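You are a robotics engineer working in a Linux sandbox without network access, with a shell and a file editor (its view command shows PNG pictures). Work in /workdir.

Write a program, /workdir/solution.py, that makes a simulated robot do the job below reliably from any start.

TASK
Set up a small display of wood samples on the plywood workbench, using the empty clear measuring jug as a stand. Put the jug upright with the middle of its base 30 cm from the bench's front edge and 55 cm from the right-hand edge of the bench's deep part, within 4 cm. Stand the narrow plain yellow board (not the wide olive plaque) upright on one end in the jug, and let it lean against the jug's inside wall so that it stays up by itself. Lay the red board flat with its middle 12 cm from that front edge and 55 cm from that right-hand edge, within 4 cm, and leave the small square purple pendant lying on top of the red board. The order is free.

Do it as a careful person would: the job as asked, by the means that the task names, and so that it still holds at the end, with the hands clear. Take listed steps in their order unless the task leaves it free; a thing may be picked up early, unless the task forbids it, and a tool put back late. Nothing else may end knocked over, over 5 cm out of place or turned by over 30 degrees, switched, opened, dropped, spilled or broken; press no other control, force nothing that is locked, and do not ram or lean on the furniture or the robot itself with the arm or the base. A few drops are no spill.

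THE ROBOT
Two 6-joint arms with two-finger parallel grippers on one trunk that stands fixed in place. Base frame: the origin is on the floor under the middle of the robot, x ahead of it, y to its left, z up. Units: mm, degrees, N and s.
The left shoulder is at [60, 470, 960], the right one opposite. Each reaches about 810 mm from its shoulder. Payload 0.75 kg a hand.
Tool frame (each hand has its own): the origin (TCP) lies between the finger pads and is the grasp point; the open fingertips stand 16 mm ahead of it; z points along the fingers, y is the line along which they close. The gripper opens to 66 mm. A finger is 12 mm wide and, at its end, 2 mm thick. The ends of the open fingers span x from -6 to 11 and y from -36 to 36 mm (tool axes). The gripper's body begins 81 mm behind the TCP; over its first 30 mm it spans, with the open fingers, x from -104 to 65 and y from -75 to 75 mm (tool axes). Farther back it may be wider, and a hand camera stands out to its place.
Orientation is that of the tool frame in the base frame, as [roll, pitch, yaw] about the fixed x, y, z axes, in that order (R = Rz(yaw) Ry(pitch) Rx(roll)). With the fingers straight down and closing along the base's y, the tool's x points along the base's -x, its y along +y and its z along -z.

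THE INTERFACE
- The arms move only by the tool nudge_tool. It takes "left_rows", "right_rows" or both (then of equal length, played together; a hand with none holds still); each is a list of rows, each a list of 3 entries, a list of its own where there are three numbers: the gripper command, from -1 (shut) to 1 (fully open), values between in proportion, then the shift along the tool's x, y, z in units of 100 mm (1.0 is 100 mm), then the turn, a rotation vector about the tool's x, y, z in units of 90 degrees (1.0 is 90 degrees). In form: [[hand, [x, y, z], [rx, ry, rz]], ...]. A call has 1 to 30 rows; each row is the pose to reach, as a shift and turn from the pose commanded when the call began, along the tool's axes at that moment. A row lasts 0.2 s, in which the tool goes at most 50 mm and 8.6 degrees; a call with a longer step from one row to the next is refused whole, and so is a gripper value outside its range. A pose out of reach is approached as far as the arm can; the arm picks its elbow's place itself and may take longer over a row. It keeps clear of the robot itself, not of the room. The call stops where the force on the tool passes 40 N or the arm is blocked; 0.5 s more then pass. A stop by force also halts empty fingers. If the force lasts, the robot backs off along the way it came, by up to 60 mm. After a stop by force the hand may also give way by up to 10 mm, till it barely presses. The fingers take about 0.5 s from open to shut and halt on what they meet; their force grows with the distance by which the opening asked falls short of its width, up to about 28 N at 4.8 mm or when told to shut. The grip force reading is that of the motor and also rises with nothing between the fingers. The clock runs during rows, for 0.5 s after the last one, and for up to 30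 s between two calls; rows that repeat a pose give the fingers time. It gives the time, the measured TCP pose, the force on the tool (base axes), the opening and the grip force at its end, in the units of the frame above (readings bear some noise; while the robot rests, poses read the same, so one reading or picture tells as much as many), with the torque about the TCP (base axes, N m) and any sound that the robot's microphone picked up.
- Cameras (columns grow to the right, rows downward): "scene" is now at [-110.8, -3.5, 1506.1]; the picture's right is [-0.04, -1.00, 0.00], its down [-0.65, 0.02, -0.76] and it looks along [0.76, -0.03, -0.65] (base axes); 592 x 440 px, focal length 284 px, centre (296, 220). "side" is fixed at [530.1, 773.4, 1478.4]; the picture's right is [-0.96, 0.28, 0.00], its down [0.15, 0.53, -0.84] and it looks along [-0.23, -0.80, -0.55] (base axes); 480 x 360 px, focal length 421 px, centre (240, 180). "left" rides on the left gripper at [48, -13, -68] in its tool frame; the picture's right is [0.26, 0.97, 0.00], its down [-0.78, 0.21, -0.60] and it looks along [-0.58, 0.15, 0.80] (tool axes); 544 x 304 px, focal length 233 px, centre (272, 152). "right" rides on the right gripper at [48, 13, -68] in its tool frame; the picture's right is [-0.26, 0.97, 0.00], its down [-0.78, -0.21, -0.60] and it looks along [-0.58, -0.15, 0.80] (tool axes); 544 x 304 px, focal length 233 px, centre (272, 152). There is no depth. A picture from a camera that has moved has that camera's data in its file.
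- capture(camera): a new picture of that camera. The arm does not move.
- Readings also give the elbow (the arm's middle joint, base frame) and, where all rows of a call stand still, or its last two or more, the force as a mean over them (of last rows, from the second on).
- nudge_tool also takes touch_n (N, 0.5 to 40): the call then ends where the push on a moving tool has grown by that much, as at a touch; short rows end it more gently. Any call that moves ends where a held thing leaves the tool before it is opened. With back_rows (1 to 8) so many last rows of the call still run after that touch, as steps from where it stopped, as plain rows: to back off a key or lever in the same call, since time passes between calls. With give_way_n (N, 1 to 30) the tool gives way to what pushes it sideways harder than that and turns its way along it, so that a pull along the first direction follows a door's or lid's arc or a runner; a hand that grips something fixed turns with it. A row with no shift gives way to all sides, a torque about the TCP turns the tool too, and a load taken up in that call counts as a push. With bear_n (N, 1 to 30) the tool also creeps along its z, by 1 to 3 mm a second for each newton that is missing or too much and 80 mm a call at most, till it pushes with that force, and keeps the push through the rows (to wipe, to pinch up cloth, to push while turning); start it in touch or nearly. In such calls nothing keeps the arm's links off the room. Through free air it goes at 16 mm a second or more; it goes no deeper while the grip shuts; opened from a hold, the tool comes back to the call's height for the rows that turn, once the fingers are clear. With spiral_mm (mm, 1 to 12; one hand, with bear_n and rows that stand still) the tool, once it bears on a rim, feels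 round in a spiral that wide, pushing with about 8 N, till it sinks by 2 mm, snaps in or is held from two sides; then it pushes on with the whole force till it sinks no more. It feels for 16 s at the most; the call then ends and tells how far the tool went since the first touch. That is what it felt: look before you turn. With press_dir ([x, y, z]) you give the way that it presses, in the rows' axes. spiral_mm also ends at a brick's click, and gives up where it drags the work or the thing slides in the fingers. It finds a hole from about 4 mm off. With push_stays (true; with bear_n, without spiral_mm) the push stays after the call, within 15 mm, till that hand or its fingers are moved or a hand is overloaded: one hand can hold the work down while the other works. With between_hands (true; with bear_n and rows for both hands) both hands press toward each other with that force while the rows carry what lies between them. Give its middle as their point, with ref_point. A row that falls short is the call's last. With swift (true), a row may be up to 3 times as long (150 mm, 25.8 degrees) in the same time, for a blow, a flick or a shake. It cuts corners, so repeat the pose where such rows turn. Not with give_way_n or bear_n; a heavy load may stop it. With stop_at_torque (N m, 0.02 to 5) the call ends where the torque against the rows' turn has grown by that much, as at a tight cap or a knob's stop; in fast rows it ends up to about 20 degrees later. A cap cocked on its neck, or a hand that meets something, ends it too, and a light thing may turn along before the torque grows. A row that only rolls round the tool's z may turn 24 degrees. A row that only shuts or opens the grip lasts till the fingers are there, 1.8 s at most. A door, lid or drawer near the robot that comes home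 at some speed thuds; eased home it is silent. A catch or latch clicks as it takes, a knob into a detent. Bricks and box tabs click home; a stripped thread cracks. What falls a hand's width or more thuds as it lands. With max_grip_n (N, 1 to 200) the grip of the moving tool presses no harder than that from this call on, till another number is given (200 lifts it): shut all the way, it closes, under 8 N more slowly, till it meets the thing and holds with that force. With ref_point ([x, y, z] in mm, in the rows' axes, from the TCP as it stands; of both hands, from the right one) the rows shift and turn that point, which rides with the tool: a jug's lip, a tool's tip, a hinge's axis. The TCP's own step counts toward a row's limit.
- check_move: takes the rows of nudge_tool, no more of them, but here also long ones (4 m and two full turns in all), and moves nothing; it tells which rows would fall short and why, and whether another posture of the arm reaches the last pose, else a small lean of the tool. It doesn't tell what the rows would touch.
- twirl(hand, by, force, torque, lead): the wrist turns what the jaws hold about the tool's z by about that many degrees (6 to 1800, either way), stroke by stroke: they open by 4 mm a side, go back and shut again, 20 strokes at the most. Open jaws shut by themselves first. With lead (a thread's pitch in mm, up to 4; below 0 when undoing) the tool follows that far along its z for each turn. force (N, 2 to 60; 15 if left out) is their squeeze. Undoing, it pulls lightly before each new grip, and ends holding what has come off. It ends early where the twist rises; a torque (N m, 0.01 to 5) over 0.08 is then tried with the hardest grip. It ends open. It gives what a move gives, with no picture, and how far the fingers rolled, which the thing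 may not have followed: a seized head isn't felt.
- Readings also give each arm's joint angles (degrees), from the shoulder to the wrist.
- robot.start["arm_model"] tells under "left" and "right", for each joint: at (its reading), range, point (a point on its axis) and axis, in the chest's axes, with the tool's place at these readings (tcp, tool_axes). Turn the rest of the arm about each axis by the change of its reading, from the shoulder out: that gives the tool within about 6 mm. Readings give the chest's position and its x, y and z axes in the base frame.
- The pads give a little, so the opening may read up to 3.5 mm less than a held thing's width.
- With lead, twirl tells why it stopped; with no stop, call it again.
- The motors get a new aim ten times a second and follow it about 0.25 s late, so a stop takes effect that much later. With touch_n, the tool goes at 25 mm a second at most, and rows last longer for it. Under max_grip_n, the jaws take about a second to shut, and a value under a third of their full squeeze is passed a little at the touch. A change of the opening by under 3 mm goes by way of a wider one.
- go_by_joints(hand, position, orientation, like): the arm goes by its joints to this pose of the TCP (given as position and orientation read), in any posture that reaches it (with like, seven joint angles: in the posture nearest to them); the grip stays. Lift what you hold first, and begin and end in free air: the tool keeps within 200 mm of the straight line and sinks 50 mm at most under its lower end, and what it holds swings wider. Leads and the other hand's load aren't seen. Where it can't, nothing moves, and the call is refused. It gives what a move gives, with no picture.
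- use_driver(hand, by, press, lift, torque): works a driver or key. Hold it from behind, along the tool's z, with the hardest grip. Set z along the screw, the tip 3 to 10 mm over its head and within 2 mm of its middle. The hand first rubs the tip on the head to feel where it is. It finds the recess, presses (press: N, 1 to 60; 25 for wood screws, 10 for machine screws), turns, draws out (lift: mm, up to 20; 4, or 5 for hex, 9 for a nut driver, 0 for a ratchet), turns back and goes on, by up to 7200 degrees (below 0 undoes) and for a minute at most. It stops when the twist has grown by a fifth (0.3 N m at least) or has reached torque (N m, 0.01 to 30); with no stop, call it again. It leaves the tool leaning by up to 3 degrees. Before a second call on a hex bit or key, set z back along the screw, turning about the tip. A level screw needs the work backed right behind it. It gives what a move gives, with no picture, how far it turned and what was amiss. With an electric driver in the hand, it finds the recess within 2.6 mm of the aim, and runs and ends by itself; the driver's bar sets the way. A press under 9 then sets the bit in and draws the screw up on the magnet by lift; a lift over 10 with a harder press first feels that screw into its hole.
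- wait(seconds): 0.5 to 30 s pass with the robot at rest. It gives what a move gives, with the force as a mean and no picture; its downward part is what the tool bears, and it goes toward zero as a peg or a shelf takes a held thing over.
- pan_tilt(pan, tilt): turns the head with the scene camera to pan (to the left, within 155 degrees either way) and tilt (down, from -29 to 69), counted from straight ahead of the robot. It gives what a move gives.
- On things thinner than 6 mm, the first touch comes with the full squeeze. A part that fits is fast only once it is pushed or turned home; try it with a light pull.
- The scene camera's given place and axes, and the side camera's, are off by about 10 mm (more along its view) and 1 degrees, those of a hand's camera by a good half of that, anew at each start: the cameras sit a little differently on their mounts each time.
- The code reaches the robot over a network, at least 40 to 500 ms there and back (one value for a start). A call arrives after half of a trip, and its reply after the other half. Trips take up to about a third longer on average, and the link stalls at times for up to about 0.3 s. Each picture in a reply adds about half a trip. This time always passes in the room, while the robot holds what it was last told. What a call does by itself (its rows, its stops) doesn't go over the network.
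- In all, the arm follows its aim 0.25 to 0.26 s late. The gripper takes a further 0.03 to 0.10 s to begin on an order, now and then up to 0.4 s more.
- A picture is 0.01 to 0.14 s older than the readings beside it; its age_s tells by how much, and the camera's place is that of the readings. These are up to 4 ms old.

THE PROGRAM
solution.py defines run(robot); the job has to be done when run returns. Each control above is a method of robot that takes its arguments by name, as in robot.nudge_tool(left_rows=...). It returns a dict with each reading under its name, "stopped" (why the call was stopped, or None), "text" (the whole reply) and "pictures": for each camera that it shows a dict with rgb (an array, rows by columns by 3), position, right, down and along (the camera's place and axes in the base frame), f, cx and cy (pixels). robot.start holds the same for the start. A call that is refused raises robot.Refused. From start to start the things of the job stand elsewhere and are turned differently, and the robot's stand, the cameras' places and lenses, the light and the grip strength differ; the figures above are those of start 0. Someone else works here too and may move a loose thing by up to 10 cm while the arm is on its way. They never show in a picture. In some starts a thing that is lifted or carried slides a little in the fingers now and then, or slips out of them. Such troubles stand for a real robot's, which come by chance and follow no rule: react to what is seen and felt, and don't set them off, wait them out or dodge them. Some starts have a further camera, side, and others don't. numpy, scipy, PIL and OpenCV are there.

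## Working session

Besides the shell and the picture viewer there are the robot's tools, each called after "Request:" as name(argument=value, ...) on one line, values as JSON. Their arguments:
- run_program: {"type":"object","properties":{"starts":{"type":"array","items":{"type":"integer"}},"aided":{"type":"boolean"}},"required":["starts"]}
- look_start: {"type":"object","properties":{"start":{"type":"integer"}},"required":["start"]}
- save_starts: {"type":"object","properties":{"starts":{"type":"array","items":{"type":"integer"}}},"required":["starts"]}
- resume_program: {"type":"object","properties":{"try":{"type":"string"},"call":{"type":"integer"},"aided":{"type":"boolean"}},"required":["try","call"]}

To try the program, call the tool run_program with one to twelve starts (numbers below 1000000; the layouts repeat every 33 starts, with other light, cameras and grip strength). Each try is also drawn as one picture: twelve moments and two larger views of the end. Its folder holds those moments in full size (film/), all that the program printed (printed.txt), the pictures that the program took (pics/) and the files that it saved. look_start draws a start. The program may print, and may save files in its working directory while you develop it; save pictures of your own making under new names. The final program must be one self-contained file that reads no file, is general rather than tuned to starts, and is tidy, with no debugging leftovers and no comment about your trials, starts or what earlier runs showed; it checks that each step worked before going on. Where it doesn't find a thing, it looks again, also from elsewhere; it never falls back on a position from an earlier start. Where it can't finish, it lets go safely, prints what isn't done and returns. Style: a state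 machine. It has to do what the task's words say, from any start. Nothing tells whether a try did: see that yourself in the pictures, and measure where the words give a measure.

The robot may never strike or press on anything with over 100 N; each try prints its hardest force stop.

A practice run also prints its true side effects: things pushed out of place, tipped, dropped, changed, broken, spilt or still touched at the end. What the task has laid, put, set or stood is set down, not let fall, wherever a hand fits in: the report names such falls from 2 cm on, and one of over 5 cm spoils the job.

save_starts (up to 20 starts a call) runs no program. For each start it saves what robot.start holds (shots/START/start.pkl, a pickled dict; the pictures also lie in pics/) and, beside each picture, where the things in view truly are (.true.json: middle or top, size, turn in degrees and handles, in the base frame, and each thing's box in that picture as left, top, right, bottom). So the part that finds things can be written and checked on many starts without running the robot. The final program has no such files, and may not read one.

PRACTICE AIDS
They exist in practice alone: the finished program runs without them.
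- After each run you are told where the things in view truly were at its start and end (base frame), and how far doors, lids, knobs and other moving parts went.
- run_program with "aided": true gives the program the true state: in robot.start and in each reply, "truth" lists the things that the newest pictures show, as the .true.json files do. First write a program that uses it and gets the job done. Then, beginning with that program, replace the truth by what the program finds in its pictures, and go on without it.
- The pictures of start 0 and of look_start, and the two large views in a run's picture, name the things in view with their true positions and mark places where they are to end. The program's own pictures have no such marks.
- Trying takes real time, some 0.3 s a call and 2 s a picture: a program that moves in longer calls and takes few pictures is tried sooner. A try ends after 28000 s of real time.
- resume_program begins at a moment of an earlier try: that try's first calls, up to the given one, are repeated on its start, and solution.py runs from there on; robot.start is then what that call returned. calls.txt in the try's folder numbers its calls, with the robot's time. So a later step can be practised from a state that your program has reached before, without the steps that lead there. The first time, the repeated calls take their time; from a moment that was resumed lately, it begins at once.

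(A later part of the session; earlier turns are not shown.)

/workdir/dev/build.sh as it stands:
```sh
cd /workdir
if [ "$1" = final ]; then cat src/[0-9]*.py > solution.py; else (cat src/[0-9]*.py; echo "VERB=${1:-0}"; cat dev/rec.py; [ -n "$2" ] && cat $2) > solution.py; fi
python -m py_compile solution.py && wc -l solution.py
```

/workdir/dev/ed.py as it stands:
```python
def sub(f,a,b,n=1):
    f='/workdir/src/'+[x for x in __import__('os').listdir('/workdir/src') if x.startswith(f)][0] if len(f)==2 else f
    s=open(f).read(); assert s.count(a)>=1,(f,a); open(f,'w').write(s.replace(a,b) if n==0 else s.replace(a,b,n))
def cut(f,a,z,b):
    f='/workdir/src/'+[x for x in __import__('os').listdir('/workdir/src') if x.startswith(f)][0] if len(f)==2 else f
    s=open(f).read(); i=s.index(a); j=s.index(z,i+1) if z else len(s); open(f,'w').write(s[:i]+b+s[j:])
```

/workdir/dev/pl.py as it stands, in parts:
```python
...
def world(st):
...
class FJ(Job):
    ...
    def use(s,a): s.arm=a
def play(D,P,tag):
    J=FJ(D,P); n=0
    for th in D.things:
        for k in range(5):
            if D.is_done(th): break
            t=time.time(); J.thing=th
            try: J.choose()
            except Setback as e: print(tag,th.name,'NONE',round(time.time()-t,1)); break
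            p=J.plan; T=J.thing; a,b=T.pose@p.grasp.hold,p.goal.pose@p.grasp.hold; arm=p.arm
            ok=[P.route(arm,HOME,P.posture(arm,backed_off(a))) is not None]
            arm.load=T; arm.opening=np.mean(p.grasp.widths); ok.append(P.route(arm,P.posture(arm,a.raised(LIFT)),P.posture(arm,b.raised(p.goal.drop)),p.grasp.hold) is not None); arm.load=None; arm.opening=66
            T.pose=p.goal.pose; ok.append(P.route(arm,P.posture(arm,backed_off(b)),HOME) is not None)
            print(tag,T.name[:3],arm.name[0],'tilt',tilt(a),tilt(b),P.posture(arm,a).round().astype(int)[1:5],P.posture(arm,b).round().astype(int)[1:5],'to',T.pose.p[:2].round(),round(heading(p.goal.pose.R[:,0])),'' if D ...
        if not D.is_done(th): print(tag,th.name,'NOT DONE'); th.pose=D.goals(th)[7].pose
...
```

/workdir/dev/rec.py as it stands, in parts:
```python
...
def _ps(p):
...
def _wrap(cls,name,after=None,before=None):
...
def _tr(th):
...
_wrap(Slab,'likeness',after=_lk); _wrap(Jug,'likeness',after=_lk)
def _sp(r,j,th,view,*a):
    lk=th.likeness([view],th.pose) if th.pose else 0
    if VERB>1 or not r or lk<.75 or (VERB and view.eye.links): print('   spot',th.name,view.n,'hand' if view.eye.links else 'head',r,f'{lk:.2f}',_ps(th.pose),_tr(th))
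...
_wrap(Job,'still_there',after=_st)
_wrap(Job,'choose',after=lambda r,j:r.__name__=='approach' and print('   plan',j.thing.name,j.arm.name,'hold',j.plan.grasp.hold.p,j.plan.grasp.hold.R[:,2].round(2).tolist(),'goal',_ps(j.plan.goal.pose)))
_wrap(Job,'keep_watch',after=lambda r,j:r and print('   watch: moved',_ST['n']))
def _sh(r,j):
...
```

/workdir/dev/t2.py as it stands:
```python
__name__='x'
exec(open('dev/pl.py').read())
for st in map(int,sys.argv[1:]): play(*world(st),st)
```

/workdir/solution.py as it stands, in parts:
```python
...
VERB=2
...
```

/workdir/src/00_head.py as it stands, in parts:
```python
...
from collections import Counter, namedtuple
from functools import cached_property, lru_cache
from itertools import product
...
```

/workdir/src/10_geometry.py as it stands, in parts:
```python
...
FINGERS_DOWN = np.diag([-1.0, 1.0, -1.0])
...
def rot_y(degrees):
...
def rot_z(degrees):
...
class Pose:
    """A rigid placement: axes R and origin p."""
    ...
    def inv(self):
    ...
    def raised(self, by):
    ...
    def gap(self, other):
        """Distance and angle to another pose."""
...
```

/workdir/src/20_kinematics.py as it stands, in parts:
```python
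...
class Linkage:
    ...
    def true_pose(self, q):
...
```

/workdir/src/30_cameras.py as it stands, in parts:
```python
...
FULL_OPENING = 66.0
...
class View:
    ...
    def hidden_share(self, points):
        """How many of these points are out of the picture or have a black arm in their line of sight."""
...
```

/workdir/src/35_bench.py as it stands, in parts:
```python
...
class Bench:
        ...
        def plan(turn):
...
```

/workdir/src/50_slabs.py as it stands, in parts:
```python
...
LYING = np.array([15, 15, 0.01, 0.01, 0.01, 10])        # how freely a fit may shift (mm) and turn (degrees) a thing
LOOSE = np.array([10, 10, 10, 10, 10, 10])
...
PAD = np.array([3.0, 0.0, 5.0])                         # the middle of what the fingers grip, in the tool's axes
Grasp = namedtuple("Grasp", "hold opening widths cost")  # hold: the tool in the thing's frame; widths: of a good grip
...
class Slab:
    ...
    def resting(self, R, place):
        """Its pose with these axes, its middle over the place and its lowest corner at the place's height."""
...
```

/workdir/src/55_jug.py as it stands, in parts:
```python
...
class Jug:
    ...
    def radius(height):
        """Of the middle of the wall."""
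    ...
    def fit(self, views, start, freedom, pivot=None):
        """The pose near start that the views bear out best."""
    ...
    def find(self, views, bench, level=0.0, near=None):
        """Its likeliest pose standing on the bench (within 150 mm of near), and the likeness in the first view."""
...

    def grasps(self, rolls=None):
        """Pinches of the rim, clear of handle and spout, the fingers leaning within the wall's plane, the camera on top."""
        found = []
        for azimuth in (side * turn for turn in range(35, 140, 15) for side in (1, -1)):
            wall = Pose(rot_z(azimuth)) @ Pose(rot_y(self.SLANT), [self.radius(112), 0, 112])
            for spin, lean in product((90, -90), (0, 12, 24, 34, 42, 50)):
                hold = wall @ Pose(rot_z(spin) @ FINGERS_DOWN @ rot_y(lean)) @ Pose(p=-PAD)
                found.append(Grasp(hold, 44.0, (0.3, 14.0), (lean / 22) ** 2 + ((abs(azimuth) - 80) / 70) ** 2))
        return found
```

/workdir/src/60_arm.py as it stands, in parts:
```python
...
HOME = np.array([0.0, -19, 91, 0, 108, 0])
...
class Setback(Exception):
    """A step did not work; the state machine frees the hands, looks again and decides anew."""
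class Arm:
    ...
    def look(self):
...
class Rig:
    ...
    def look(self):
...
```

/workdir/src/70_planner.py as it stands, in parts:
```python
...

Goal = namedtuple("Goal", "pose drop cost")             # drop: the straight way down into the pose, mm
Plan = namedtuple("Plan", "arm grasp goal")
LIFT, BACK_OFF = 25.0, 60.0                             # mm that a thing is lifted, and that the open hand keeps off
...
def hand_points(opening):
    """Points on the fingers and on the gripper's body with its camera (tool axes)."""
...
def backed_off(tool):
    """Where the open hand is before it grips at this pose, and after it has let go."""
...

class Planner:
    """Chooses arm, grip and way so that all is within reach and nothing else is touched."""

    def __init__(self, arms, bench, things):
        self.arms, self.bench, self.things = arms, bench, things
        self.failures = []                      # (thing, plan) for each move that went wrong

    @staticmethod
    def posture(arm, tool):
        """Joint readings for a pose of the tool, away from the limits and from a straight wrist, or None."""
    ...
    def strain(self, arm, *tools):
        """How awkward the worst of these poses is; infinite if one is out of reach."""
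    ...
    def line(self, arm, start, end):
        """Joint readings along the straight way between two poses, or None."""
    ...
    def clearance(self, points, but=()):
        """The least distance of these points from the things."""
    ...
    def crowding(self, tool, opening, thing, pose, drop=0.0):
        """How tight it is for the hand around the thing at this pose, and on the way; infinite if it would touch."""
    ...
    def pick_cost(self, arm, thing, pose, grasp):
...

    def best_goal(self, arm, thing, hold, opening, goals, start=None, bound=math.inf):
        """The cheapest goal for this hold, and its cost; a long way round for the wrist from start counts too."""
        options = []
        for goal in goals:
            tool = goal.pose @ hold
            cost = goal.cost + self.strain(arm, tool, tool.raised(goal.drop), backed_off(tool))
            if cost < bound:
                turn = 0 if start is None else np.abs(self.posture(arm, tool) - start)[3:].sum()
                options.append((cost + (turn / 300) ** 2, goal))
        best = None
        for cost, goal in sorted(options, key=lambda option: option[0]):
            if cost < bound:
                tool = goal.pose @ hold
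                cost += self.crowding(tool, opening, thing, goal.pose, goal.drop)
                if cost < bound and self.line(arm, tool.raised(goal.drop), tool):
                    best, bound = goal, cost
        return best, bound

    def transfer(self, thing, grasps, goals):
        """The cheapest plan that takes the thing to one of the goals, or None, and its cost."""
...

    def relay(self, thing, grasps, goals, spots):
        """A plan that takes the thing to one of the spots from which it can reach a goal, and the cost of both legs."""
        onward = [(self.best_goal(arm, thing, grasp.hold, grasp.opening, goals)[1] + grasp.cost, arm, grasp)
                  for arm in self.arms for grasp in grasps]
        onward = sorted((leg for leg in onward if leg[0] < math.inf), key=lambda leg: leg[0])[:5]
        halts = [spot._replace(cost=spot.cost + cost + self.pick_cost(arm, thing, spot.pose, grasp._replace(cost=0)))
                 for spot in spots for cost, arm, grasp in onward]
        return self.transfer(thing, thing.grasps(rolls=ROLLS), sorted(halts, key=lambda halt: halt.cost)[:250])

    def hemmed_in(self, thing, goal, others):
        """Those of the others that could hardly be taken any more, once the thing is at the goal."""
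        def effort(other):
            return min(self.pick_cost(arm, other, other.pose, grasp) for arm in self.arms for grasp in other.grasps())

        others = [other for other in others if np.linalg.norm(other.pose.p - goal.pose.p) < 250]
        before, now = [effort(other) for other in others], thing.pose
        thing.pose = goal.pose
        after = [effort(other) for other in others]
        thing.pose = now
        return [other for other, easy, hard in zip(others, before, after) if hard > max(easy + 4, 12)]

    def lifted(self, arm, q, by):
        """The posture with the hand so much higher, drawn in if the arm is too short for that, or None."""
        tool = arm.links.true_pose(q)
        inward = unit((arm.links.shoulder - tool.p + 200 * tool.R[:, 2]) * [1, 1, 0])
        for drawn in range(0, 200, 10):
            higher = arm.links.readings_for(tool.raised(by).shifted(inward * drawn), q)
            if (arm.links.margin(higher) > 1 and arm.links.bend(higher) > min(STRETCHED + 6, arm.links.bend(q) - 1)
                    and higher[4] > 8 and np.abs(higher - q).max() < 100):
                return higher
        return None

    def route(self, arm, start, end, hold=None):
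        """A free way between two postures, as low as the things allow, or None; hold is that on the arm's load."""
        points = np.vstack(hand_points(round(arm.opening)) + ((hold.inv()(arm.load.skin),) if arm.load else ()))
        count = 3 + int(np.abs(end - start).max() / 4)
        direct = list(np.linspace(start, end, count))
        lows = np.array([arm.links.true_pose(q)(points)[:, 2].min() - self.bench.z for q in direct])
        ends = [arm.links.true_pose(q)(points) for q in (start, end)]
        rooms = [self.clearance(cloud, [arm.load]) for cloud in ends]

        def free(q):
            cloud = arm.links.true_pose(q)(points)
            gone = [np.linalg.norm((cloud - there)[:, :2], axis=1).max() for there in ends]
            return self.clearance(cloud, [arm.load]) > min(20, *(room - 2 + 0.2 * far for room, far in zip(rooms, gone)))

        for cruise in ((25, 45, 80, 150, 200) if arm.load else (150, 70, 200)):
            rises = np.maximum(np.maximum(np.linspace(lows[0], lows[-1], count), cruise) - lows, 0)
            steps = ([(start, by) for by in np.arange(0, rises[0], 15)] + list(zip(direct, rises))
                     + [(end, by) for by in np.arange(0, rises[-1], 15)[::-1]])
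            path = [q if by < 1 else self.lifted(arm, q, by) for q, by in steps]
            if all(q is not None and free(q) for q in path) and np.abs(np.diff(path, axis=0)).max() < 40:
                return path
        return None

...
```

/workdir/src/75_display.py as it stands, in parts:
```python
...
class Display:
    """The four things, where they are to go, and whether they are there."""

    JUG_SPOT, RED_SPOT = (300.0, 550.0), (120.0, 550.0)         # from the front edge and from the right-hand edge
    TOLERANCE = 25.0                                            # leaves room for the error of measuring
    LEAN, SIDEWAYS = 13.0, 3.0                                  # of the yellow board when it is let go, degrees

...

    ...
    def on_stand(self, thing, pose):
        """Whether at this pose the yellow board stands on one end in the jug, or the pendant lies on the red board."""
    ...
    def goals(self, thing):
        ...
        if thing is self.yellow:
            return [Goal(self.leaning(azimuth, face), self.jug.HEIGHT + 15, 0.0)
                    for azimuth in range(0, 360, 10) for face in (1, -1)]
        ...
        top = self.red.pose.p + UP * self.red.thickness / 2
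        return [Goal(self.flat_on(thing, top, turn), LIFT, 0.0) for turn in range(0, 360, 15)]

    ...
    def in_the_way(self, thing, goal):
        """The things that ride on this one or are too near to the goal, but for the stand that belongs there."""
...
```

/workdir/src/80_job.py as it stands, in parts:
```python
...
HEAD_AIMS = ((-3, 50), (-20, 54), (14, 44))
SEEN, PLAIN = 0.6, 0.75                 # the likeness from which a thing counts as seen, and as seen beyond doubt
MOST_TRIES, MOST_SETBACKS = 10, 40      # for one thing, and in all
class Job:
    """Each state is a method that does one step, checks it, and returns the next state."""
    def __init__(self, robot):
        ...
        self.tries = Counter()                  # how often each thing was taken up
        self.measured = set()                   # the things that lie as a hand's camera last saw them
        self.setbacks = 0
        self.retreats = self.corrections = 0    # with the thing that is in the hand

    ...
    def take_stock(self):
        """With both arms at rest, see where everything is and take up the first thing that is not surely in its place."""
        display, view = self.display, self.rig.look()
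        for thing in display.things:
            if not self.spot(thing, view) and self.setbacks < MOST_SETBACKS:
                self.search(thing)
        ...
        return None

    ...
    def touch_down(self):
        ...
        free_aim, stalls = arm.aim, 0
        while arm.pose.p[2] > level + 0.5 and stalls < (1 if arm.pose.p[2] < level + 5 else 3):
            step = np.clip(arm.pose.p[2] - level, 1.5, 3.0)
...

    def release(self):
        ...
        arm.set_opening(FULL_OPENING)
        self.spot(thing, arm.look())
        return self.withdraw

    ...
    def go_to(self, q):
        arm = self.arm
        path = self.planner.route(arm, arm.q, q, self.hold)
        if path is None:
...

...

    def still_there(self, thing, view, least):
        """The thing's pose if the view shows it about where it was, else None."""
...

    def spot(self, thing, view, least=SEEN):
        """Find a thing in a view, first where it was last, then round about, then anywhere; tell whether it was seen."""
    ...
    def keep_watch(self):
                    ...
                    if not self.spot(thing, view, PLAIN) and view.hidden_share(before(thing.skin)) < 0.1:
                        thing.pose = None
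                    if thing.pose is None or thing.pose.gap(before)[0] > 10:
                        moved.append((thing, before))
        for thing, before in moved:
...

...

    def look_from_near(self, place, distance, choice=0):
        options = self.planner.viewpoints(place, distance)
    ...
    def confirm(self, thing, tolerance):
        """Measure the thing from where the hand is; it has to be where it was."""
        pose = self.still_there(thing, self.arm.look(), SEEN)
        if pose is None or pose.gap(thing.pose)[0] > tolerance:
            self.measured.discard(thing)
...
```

```bash
cd /workdir; cat > /tmp/e.py <<'E'
exec(open('dev/ed.py').read())
cut('55','    def grasps(self',None,'''    def grasps(self, rolls=None):
        """Grips on the handle, and pinches of the rim clear of handle and spout; the hand leans with its camera on top."""
        found = [Grasp(Pose(rot_y(lean) @ rot_z(180) @ FINGERS_DOWN, [77, 0, height]) @ Pose(p=-PAD), 50.0, (12.0, 26.0), cost)
                 for lean, height, cost in ((15, 95, 1.0), (30, 98, 1.0), (42, 102, 1.3), (54, 102, 2.0))]
        azimuths = [side * turn for turn in range(35, 140, 15) for side in (1, -1)]
        for azimuth, spin, lean in product(azimuths, (90, -90), (0, 12, 24, 34, 42, 50)):
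            height = np.interp(lean, (24, 50), (112, 116))
            wall = Pose(rot_z(azimuth)) @ Pose(rot_y(self.SLANT), [self.radius(height), 0, height])
            hold = wall @ Pose(rot_z(spin) @ FINGERS_DOWN @ rot_y(lean)) @ Pose(p=-PAD)
            found.append(Grasp(hold, 44.0, (0.3, 14.0), (lean / 24) ** 2 + ((abs(azimuth) - 80) / 70) ** 2))
        return found
''')
sub('80','''SEEN, PLAIN = 0.6, 0.75                 # the likeness from which a thing counts as seen, and as seen beyond doubt''',
'''FAINT, SEEN, PLAIN = 0.35, 0.55, 0.8    # the likeness from which a thing may be there, is seen, and is seen beyond doubt''')
sub('80','''        self.setbacks = 0
''','''        self.in_sight = set()                   # those that the head ought to see where they are
        self.setbacks = 0
''')
cut('80','        display, view = self.display, self.rig.look()\n        for thing in display.things:\n            if not self.spot','        for thing in display.things:\n            stand =','''        display = self.display
        self.keep_watch()
        for thing in display.things:
            if thing.pose is None and self.tries[thing] < MOST_TRIES and self.setbacks < MOST_SETBACKS:
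                self.search(thing)
''')
sub('80','''        while arm.pose.p[2] > level + 0.5 and stalls < (1 if arm.pose.p[2] < level + 5 else 3):''','''        while arm.pose.p[2] > level + 0.5 and stalls < min(7, 0.6 * (arm.pose.p[2] - level)):''')
sub('80','''        self.spot(thing, arm.look())
        return self.withdraw''','''        pose, likeness = self.track(thing, arm.look())
        if likeness > SEEN:
            thing.pose = pose
            self.measured.add(thing)
        self.in_sight.add(thing)
        return self.withdraw''')
cut('80','    def still_there(','    def look_from_near','''    def refit(self, thing, view):
        """The thing's pose in a view, about where it was, and the likeness."""
        standing = thing is self.display.yellow and self.display.on_stand(thing, thing.pose)
        pose = thing.fit([view], thing.pose, LOOSE if standing else LYING)
        return pose, thing.likeness([view], pose)

    def track(self, thing, view):
        """The same, or a pose near by if that is clearly likelier."""
        pose, likeness = self.refit(thing, view)
        if likeness < PLAIN:
            other, better = self.display.find(thing, [view], thing.pose.p)
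            if better > max(SEEN, likeness + 0.2):
                return other, better
        return pose, likeness

    def keep_watch(self):
        """See with the head whether someone has moved a thing that is not in the hand, and tell which."""
        display, view, load = self.display, self.rig.look(), self.arm and self.arm.load
        moved = set()
        for thing in display.things:
            if thing.pose and thing is not load:
                pose, likeness = self.track(thing, view)
                hidden = view.hidden_share(thing.pose(thing.skin)) > 0.1
                if likeness > SEEN and pose.gap(thing.pose)[0] > (30 if hidden else 12):
                    thing.pose = pose
                    moved.add(thing)
                if likeness > FAINT:
                    self.in_sight.add(thing)
                elif thing in self.in_sight and not hidden:
                    self.in_sight.remove(thing)
                    moved.add(thing)
        self.measured -= moved
        if load and moved:
            stand = display.stand.get(load)
            if stand in moved and self.goals[0].onto is stand:
                raise Setback(f"the {stand.name} is no longer where it was")
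            self.goals = [goal for goal in self.goals if not display.in_the_way(load, goal)]
        return moved

    def search(self, thing):
        """Look for a thing all over the bench: with the head, unless that has misled before, then with the hands' cameras."""
        pose, likeness = self.display.find(thing, [self.rig.look()])
        if self.misled[thing] % 3 == 2:
            likeness = 0.0
        for left, back in product((600, 850, 350, 130), (130, 330)):
            if likeness < SEEN and self.look_from_near(self.bench.spot(back, left), 330):
                pose, likeness = self.display.find(thing, [self.arm.look()])
        self.use(None)
        if likeness >= SEEN:
            thing.pose = pose

''')
sub('80','''        thing.pose = None
        raise Setback(f"the {thing.name} is not where the head saw it")''','''        thing.pose = None
        self.misled[thing] += 1
        raise Setback(f"the {thing.name} is not where it was thought to be")''')
sub('80','''        self.measured = set() ''','''        self.misled = Counter()                 # how often it was not found where it had been seen
        self.measured = set() ''')
sub('80','''        pose = self.still_there(thing, self.arm.look(), SEEN)
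        if pose is None or pose.gap(thing.pose)[0] > tolerance:''','''        pose, likeness = self.refit(thing, self.arm.look())
        if likeness < SEEN or pose.gap(thing.pose)[0] > tolerance:''')
sub('70','''Goal = namedtuple("Goal", "pose drop cost")             # drop: the straight way down into the pose, mm''','''Goal = namedtuple("Goal", "pose drop cost onto", defaults=[None])       # drop: the straight way down into the pose, mm''')
sub('75',"self.jug.HEIGHT + 15, 0.0)","self.jug.HEIGHT + 15, 0.0, self.jug)")
sub('75',"top, turn), LIFT, 0.0)","top, turn), LIFT, 0.0, self.red)")
sub('75',"TOLERANCE = 25.0","TOLERANCE = 22.0")
sub('80',"            if stand in moved and self.goals[0].onto is stand:\n                raise Setback(f\"the {stand.name} is no longer where it was\")","            if stand in moved:\n                raise Setback(f\"the {stand.name} is no longer where it was\")")
sub('80',"            stand = display.stand.get(load)\n","            stand = self.goals[0].onto\n")
cut('dev/rec.py','def _sp(','_wrap(Job,\'choose\'','''def _tk(r,j,th,view):
    if VERB>1 or r[1]<.55 or r[0].gap(th.pose)[0]>8 or (VERB and view.eye.links): print('   track',th.name,view.n,'hand' if view.eye.links else 'head',f'{r[1]:.2f} shift {r[0].gap(th.pose)[0]:.0f} hid {view.hidden_share(th.pose(th.skin)):.2f}',_ps(r[0]),_tr(th))
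_wrap(Job,'track',after=_tk)
def _fd(r,d,th,views,near=None): _ST['fd']=r[1]
_wrap(Display,'find',after=_fd)
_wrap(Job,'search',after=lambda r,j,th:(VERB or _ST['fd']<.75) and print('   search',th.name,f'{_ST["fd"]:.2f}',_ps(th.pose),_tr(th)))
_wrap(Job,'examine',after=lambda r,j,th:(VERB or _ST['fd']<.75) and print('   examine',_ST['n'],j.arm.name,f'{_ST["fd"]:.2f}',_ps(th.pose),_tr(th)))
_oc=Job.confirm
def _cf(j,th,tol):
    b=th.pose
    try: _oc(j,th,tol)
    except Setback: print('   confirm FAIL',_ST['n'],f'{_ST["lk"]:.2f}',_ps(th.pose),_tr(th)); raise
    if VERB or _ST['lk']<.75: print('   confirm',_ST['n'],f'{_ST["lk"]:.2f} shift {b.gap(th.pose)[0]:.1f}',_ps(th.pose),_tr(th))
Job.confirm=_cf
''')
sub('dev/rec.py',"print('   watch: moved',_ST['n'])","print('   watch: moved',_ST['n'],[t.name for t in r])")
E
python /tmp/e.py; cat > dev/t5.py <<'E'
__name__='x'
exec(open('dev/pl.py').read())
D,P=world(7)
D.jug.pose=Pose(rot_z(-60),D.bench.spot(300,550)); D.yellow.pose=D.yellow.resting(rot_z(-30),[540,-4,900])
p,c=P.transfer(D.yellow,D.grasps(D.yellow),D.goals(D.yellow)); print(c)
arm=p.arm; T=D.yellow; a,b=T.pose@p.grasp.hold,p.goal.pose@p.grasp.hold
arm.load=T; arm.opening=50
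s,e=P.posture(arm,a.raised(LIFT)),P.posture(arm,b.raised(p.goal.drop)); print(s,e)
points=np.vstack(hand_points(50)+(p.grasp.hold.inv()(T.skin),))
for q in np.linspace(s,e,14):
    low=arm.links.true_pose(q)(points)[:,2].min()-900
    r=[]
    for cr in (80,150,200):
        h=P.lifted(arm,q,cr-low) if cr>low else q
        r.append(None if h is None else (h.round(),round(P.clearance(arm.links.true_pose(h)(points),[T]))))
    print(round(low),r[1:])
E
python dev/t5.py
```

```text
6.468779597042481
[  48.82   41.32   52.16   -8.21   65.99 -157.63] [  9.43  14.44  79.13  81.73  69.73 -91.92]
25 [(array([  49.,   26.,   54.,   -8.,   79., -160.]), 35), (array([  49.,   21.,   52.,   -8.,   86., -160.]), 75)]
22 [(array([  46.,   25.,   54.,   -1.,   81., -153.]), 27), (array([  46.,   20.,   51.,   -1.,   88., -153.]), 75)]
20 [(array([  43.,   24.,   54.,    5.,   82., -146.]), 25), (array([  43.,   19.,   51.,    5.,   90., -145.]), 75)]
19 [(array([  40.,   22.,   54.,   12.,   83., -139.]), 26), (array([  40.,   18.,   51.,   12.,   91., -137.]), 75)]
18 [(array([  37.,   23.,   51.,   18.,   85., -131.]), 25), (array([  37.,   17.,   51.,   18.,   92., -129.]), 75)]
20 [(array([  34.,   22.,   52.,   24.,   85., -124.]), 25), (array([  34.,   16.,   52.,   24.,   91., -121.]), 75)]
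23 [(array([  31.,   22.,   51.,   31.,   85., -116.]), 25), (array([  31.,   14.,   54.,   31.,   90., -113.]), 75)]
30 [(array([  28.,   20.,   54.,   37.,   83., -110.]), 25), (array([  28.,   14.,   53.,   37.,   89., -106.]), 75)]
40 [(array([  25.,   23.,   50.,   43.,   83., -102.]), 25), (array([ 25.,  14.,  54.,  43.,  87., -99.]), 75)]
54 [(array([ 22.,  23.,  52.,  50.,  80., -97.]), 25), (array([ 22.,  16.,  52.,  49.,  84., -92.]), 75)]
72 [(array([ 19.,  22.,  56.,  57.,  77., -93.]), 25), (array([ 19.,  18.,  52.,  56.,  81., -86.]), 75)]
94 [(array([ 15.,  19.,  64.,  65.,  74., -92.]), 26), (array([ 15.,  19.,  54.,  62.,  78., -82.]), 75)]
119 [(array([ 12.,  16.,  71.,  73.,  71., -91.]), 26), (array([ 12.,  18.,  59.,  70.,  74., -81.]), 75)]
145 [(array([  9.,  14.,  78.,  81.,  70., -91.]), 25), (array([  9.,  15.,  68.,  78.,  72., -81.]), 75)]
```

```bash
cd /workdir; cat > /tmp/e.py <<'E'
exec(open('dev/ed.py').read())
sub('00',"from functools","from contextlib import contextmanager\nfrom functools")
sub('70','''class Planner:''','''@contextmanager
def supposing(thing, pose):
    """Think of a thing as being elsewhere for a while."""
    actual, thing.pose = thing.pose, pose
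    try:
        yield
    finally:
        thing.pose = actual


class Planner:''')
cut('70','    def best_goal(','    def relay(','''    def passable(self, arm, thing, hold, opening, start, goal):
        """Whether there is a way from the posture start to the goal, down into it, and then to rest."""
        tool = goal.pose @ hold
        above = tool.raised(goal.drop)
        if not (self.line(arm, above, tool) and self.route(arm, start, self.posture(arm, above), opening, thing, hold)):
            return False
        with supposing(thing, goal.pose):
            return bool(self.route(arm, self.posture(arm, backed_off(tool)), HOME))

    def best_goal(self, arm, thing, hold, opening, goals, start=None, bound=math.inf):
        """The cheapest goal for this hold, and its cost; given the posture to start from, the way counts too."""
        options = []
        for goal in goals:
            tool = goal.pose @ hold
            cost = goal.cost + self.strain(arm, tool, tool.raised(goal.drop), backed_off(tool))
            if cost < bound:
                turn = 0 if start is None else np.abs(self.posture(arm, tool) - start)[3:].sum()
                options.append((cost + (turn / 300) ** 2, goal))
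        best, dead_ends = None, 0
        for cost, goal in sorted(options, key=lambda option: option[0]):
            if cost < bound and dead_ends < 5:
                cost += self.crowding(goal.pose @ hold, opening, thing, goal.pose, goal.drop)
                if cost < bound:
                    if start is None or self.passable(arm, thing, hold, opening, start, goal):
                        best, bound = goal, cost
                    else:
                        dead_ends += 1
        return best, bound

    def transfer(self, thing, grasps, goals):
        """The cheapest plan that takes the thing to one of the goals, or None, and its cost."""
        pose, best, bound = thing.pose, None, math.inf
        picks = [(self.pick_cost(arm, thing, pose, grasp), arm, grasp) for arm in self.arms for grasp in grasps]
        for cost, arm, grasp in sorted(picks, key=lambda pick: pick[0]):
            if cost < bound:
                tool = pose @ grasp.hold
                goal, more = self.best_goal(arm, thing, grasp.hold, grasp.opening, goals,
                                            self.posture(arm, tool.raised(LIFT)), bound - cost)
                if goal and self.route(arm, HOME, self.posture(arm, backed_off(tool))):
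                    best, bound = Plan(arm, grasp, goal), cost + more
        return best, bound

''')
cut('70','        others = [other for other in others if np.linalg','    def lifted','''        others = [other for other in others if np.linalg.norm(other.pose.p - goal.pose.p) < 250]
        limits = [max(effort(other) + 4, 12) for other in others]
        with supposing(thing, goal.pose):
            return [other for other, limit in zip(others, limits) if effort(other) > limit]

''')
cut('70','    def route(','        count = 3','''    def route(self, arm, start, end, opening=FULL_OPENING, load=None, hold=None):
        """A free way between two postures, or None; a load is kept as low as the other things allow."""
        points = np.vstack(hand_points(round(opening)) + ((hold.inv()(load.skin),) if load else ()))
''')
sub('70','[arm.load]','[load]',0); sub('70','if arm.load else','if load else')
sub('80','self.planner.route(arm, arm.q, q, self.hold)','self.planner.route(arm, arm.q, q, self.plan.grasp.opening if arm.load else arm.opening, arm.load, self.hold)')
sub('dev/pl.py',"arm.load=T; arm.opening=np.mean(p.grasp.widths); ok.append(P.route(arm,P.posture(arm,a.raised(LIFT)),P.posture(arm,b.raised(p.goal.drop)),p.grasp.hold) is not None); arm.load=None; arm.opening=66","")
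sub('dev/pl.py',"print(tag,T.name[:3],arm.name[0],","print(tag,T.name[:3],arm.name[0],p.grasp.hold.p.round(),")
E
python /tmp/e.py; (python dev/pl.py 0 > /tmp/p0 & python dev/pl.py 1 > /tmp/p1; wait); cat /tmp/p0 /tmp/p1 | sort -n -s -k1,1 | grep -v -e pen -e 'red'
```

```text
0 jug l [ -9. -48. 115.] tilt 25 25 [ 5 96 24 70] [19 76  9 62] to [530. 166.] -60   3.5
0 yel l [-63.  -2.   8.] tilt 0 103 [35 65  0 80] [  41   80 -102   95] to [514. 157.] 43   2.4
1 jug l [ -9. -48. 116.] tilt 34 34 [11 91 33 64] [27 67 11 53] to [530.  66.] -60   1.8
1 yel r [-63.  -2.   8.] tilt 0 103 [32 70  0 78] [  44   73 -130   57] to [513.  60.] 33   0.7
2 jug l [ -9. -48. 116.] tilt 34 34 [11 91 33 64] [27 67 11 53] to [530.  66.] -60   1.7
2 yel r [-65.  -2.   8.] tilt 22 81 [ 40  59 -19  69] [ 34  75 104  33] to [524.  49.] 83   7.0
3 jug l [  3. -49. 117.] tilt 50 50 [17 89 50 47] [35 59 18 37] to [580.  14.] -70   2.1
3 yel r [-65.  -2.   8.] tilt 22 81 [ 11 107 -19  46] [ 32  79 111  28] to [571.  -1.] 73   1.6
4 jug r [ 79.   0. 107.] tilt 54 54 [35 65 53 56] [33 67 55 66] to [530. -34.] -90   1.8
4 yel r [-64.  -2.   9.] tilt 12 91 [16 97 13 67] [  35   81 -104   65] to [512. -34.] 13   1.8
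5 jug r [ 79.   0. 107.] tilt 54 54 [35 65 53 56] [33 67 55 66] to [530. -36.] -90   1.9
5 yel r [-65.  -2.   8.] tilt 22 81 [ -3 125 -22  43] [29 83 95 55] to [527. -53.] 93   2.3
6 jug r [ 79.   0. 107.] tilt 54 54 [35 65 53 56] [33 67 55 66] to [530. -34.] -90   2.0
6 yel r [-65.  -2.   8.] tilt 22 81 [ 22  90 -21  77] [29 83 95 55] to [527. -52.] 93   3.0
7 yel l [-36.  -1.  16.] tilt 39 39 [ 50  45 -31  59] [37 69 -8 36] to [540.  -4.] -30 RELAY  1.3
7 jug l [ -9. -48. 115.] tilt 25 25 [ 5 96 24 70] [19 76  9 62] to [530. 166.] -60   2.2
7 yel l [-65.  -2.   7.] tilt 30 73 [ 37  67 -14  48] [20 93 81 64] to [527. 183.] -67   7.2
8 jug l [  3. -49. 116.] tilt 42 42 [14 90 40 53] [31 63 15 46] to [580.  66.] -70   1.9
8 yel r [-64.  -2.   9.] tilt 12 91 [39 58 12 83] [  40   71 -133   31] to [564.  57.] 43   8.3
9 jug r [ 79.   0. 107.] tilt 54 54 [35 65 53 56] [33 67 55 66] to [530. -34.] -90   1.9
9 yel r [-63.  -2.   8.] tilt 0 103 [31 71  0 77] [  40   81 -117   74] to [512. -34.] 13   1.0
10 jug r [ 79.   0. 107.] tilt 54 54 [35 65 53 56] [33 67 55 66] to [530. -36.] -90   1.0
10 yel r [ 5. -0.  8.] tilt 22 22 [40 59 22 79] [29 79 23 75] to [ 540. -416.] -90 RELAY  8.5
10 yel r [-58.  -2.  10.] tilt 12 91 [ 32  71 -12  80] [ 39  75 100  70] to [530. -54.] 103   0.8
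11 jug l [ -9. -48. 116.] tilt 34 34 [11 91 33 64] [27 67 11 53] to [530.  66.] -60   2.2
11 yel r [-58.  -2.  10.] tilt 12 91 [  9 107  -2  52] [  40   73 -115   47] to [513.  60.] 33   0.7
12 jug r [ 79.   0. 107.] tilt 54 54 [35 65 53 56] [33 67 55 66] to [530. -34.] -90   0.8
12 yel r [-3. -1.  8.] tilt 0 0 [16 96  0 68] [ 13 100   0  66] to [ 360. -204.] 150 RELAY  7.2
12 yel r [-64.  -2.   9.] tilt 12 91 [22 88 10 77] [  35   81 -104   65] to [512. -34.] 13   1.0
13 jug l [ -9. -48. 116.] tilt 34 34 [11 91 33 64] [27 67 11 53] to [530.  66.] -60   1.2
13 yel l [-59.  -2.  11.] tilt 22 81 [41 58 19 69] [ 28  86 -94  60] to [512.  66.] 13   1.2
14 jug r [ 79.   0. 107.] tilt 54 54 [35 65 53 56] [33 67 55 66] to [530. -34.] -90   0.8
14 yel r [-64.  -2.   9.] tilt 12 91 [ 13 102  11  58] [  35   81 -104   65] to [512. -34.] 13   1.2
15 jug l [ -9. -48. 116.] tilt 34 34 [11 91 33 64] [27 67 11 53] to [530.  66.] -60   1.2
15 yel r [-58.  -2.  10.] tilt 12 91 [27 80 -5 62] [  40   73 -115   47] to [513.  60.] 33   0.7
16 jug l [  3. -49. 116.] tilt 42 42 [14 90 40 53] [31 63 15 46] to [580.  66.] -70   1.9
16 yel l [20. -0.  8.] tilt 22 22 [ 40  59 -12  62] [ 20  93 -24  66] to [410. 176.] -150 RELAY  7.8
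16 yel l [-64.  -2.   9.] tilt 12 91 [32 72 10 83] [  35   80 -107   60] to [562.  66.] 13   0.8
17 jug r [ 79.   0. 107.] tilt 54 54 [35 65 53 56] [33 67 55 66] to [530. -36.] -90   0.6
17 yel r [-65.  -2.   8.] tilt 22 81 [ -8 131 -26  52] [29 83 95 55] to [527. -53.] 93   1.9
18 jug r [ 79.   0. 107.] tilt 54 54 [35 65 53 56] [33 67 55 66] to [530. -36.] -90   0.8
18 yel r [ 3. -0.  8.] tilt 0 0 [21 88  0 71] [ 13 101   0  66] to [ 360. -206.] -90 RELAY  6.6
18 yel r [-64.  -2.   9.] tilt 12 91 [27 81 -8 82] [  35   81 -104   65] to [512. -35.] 13   1.0
19 jug l [ -9. -48. 116.] tilt 34 34 [11 91 33 64] [27 67 11 53] to [530.  66.] -60   1.4
19 yel r [-65.  -2.   8.] tilt 22 81 [ 20  93 -22  56] [ 34  75 104  33] to [524.  49.] 83   0.8
```

```bash
cd /workdir; sed -i 's/rot_y(lean) @ rot_z(180) @ FINGERS_DOWN, \[77/rot_y(lean) @ FINGERS_DOWN, [77/' src/55_jug.py; python dev/t2.py 3 4 9 | grep -v -e pen -e red; bash dev/build.sh 0
```

```text
3 jug l [  3. -49. 117.] tilt 50 50 [17 89 50 47] [35 59 18 37] to [580.  14.] -70   2.0
3 yel r [-65.  -2.   8.] tilt 22 81 [ 11 107 -19  46] [ 32  79 111  28] to [571.  -1.] 73   1.4
4 jug r [ 83.   0. 103.] tilt 54 54 [34 66 53 56] [33 68 55 65] to [530. -34.] -90   1.3
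4 yel r [-64.  -2.   9.] tilt 12 91 [16 97 13 67] [  35   81 -104   65] to [512. -34.] 13   1.3
9 jug r [ 83.   0. 103.] tilt 54 54 [34 66 53 56] [33 68 55 65] to [530. -34.] -90   1.8
9 yel r [-63.  -2.   8.] tilt 0 103 [31 71  0 77] [  40   81 -117   74] to [512. -34.] 13   0.8
1805 solution.py
```

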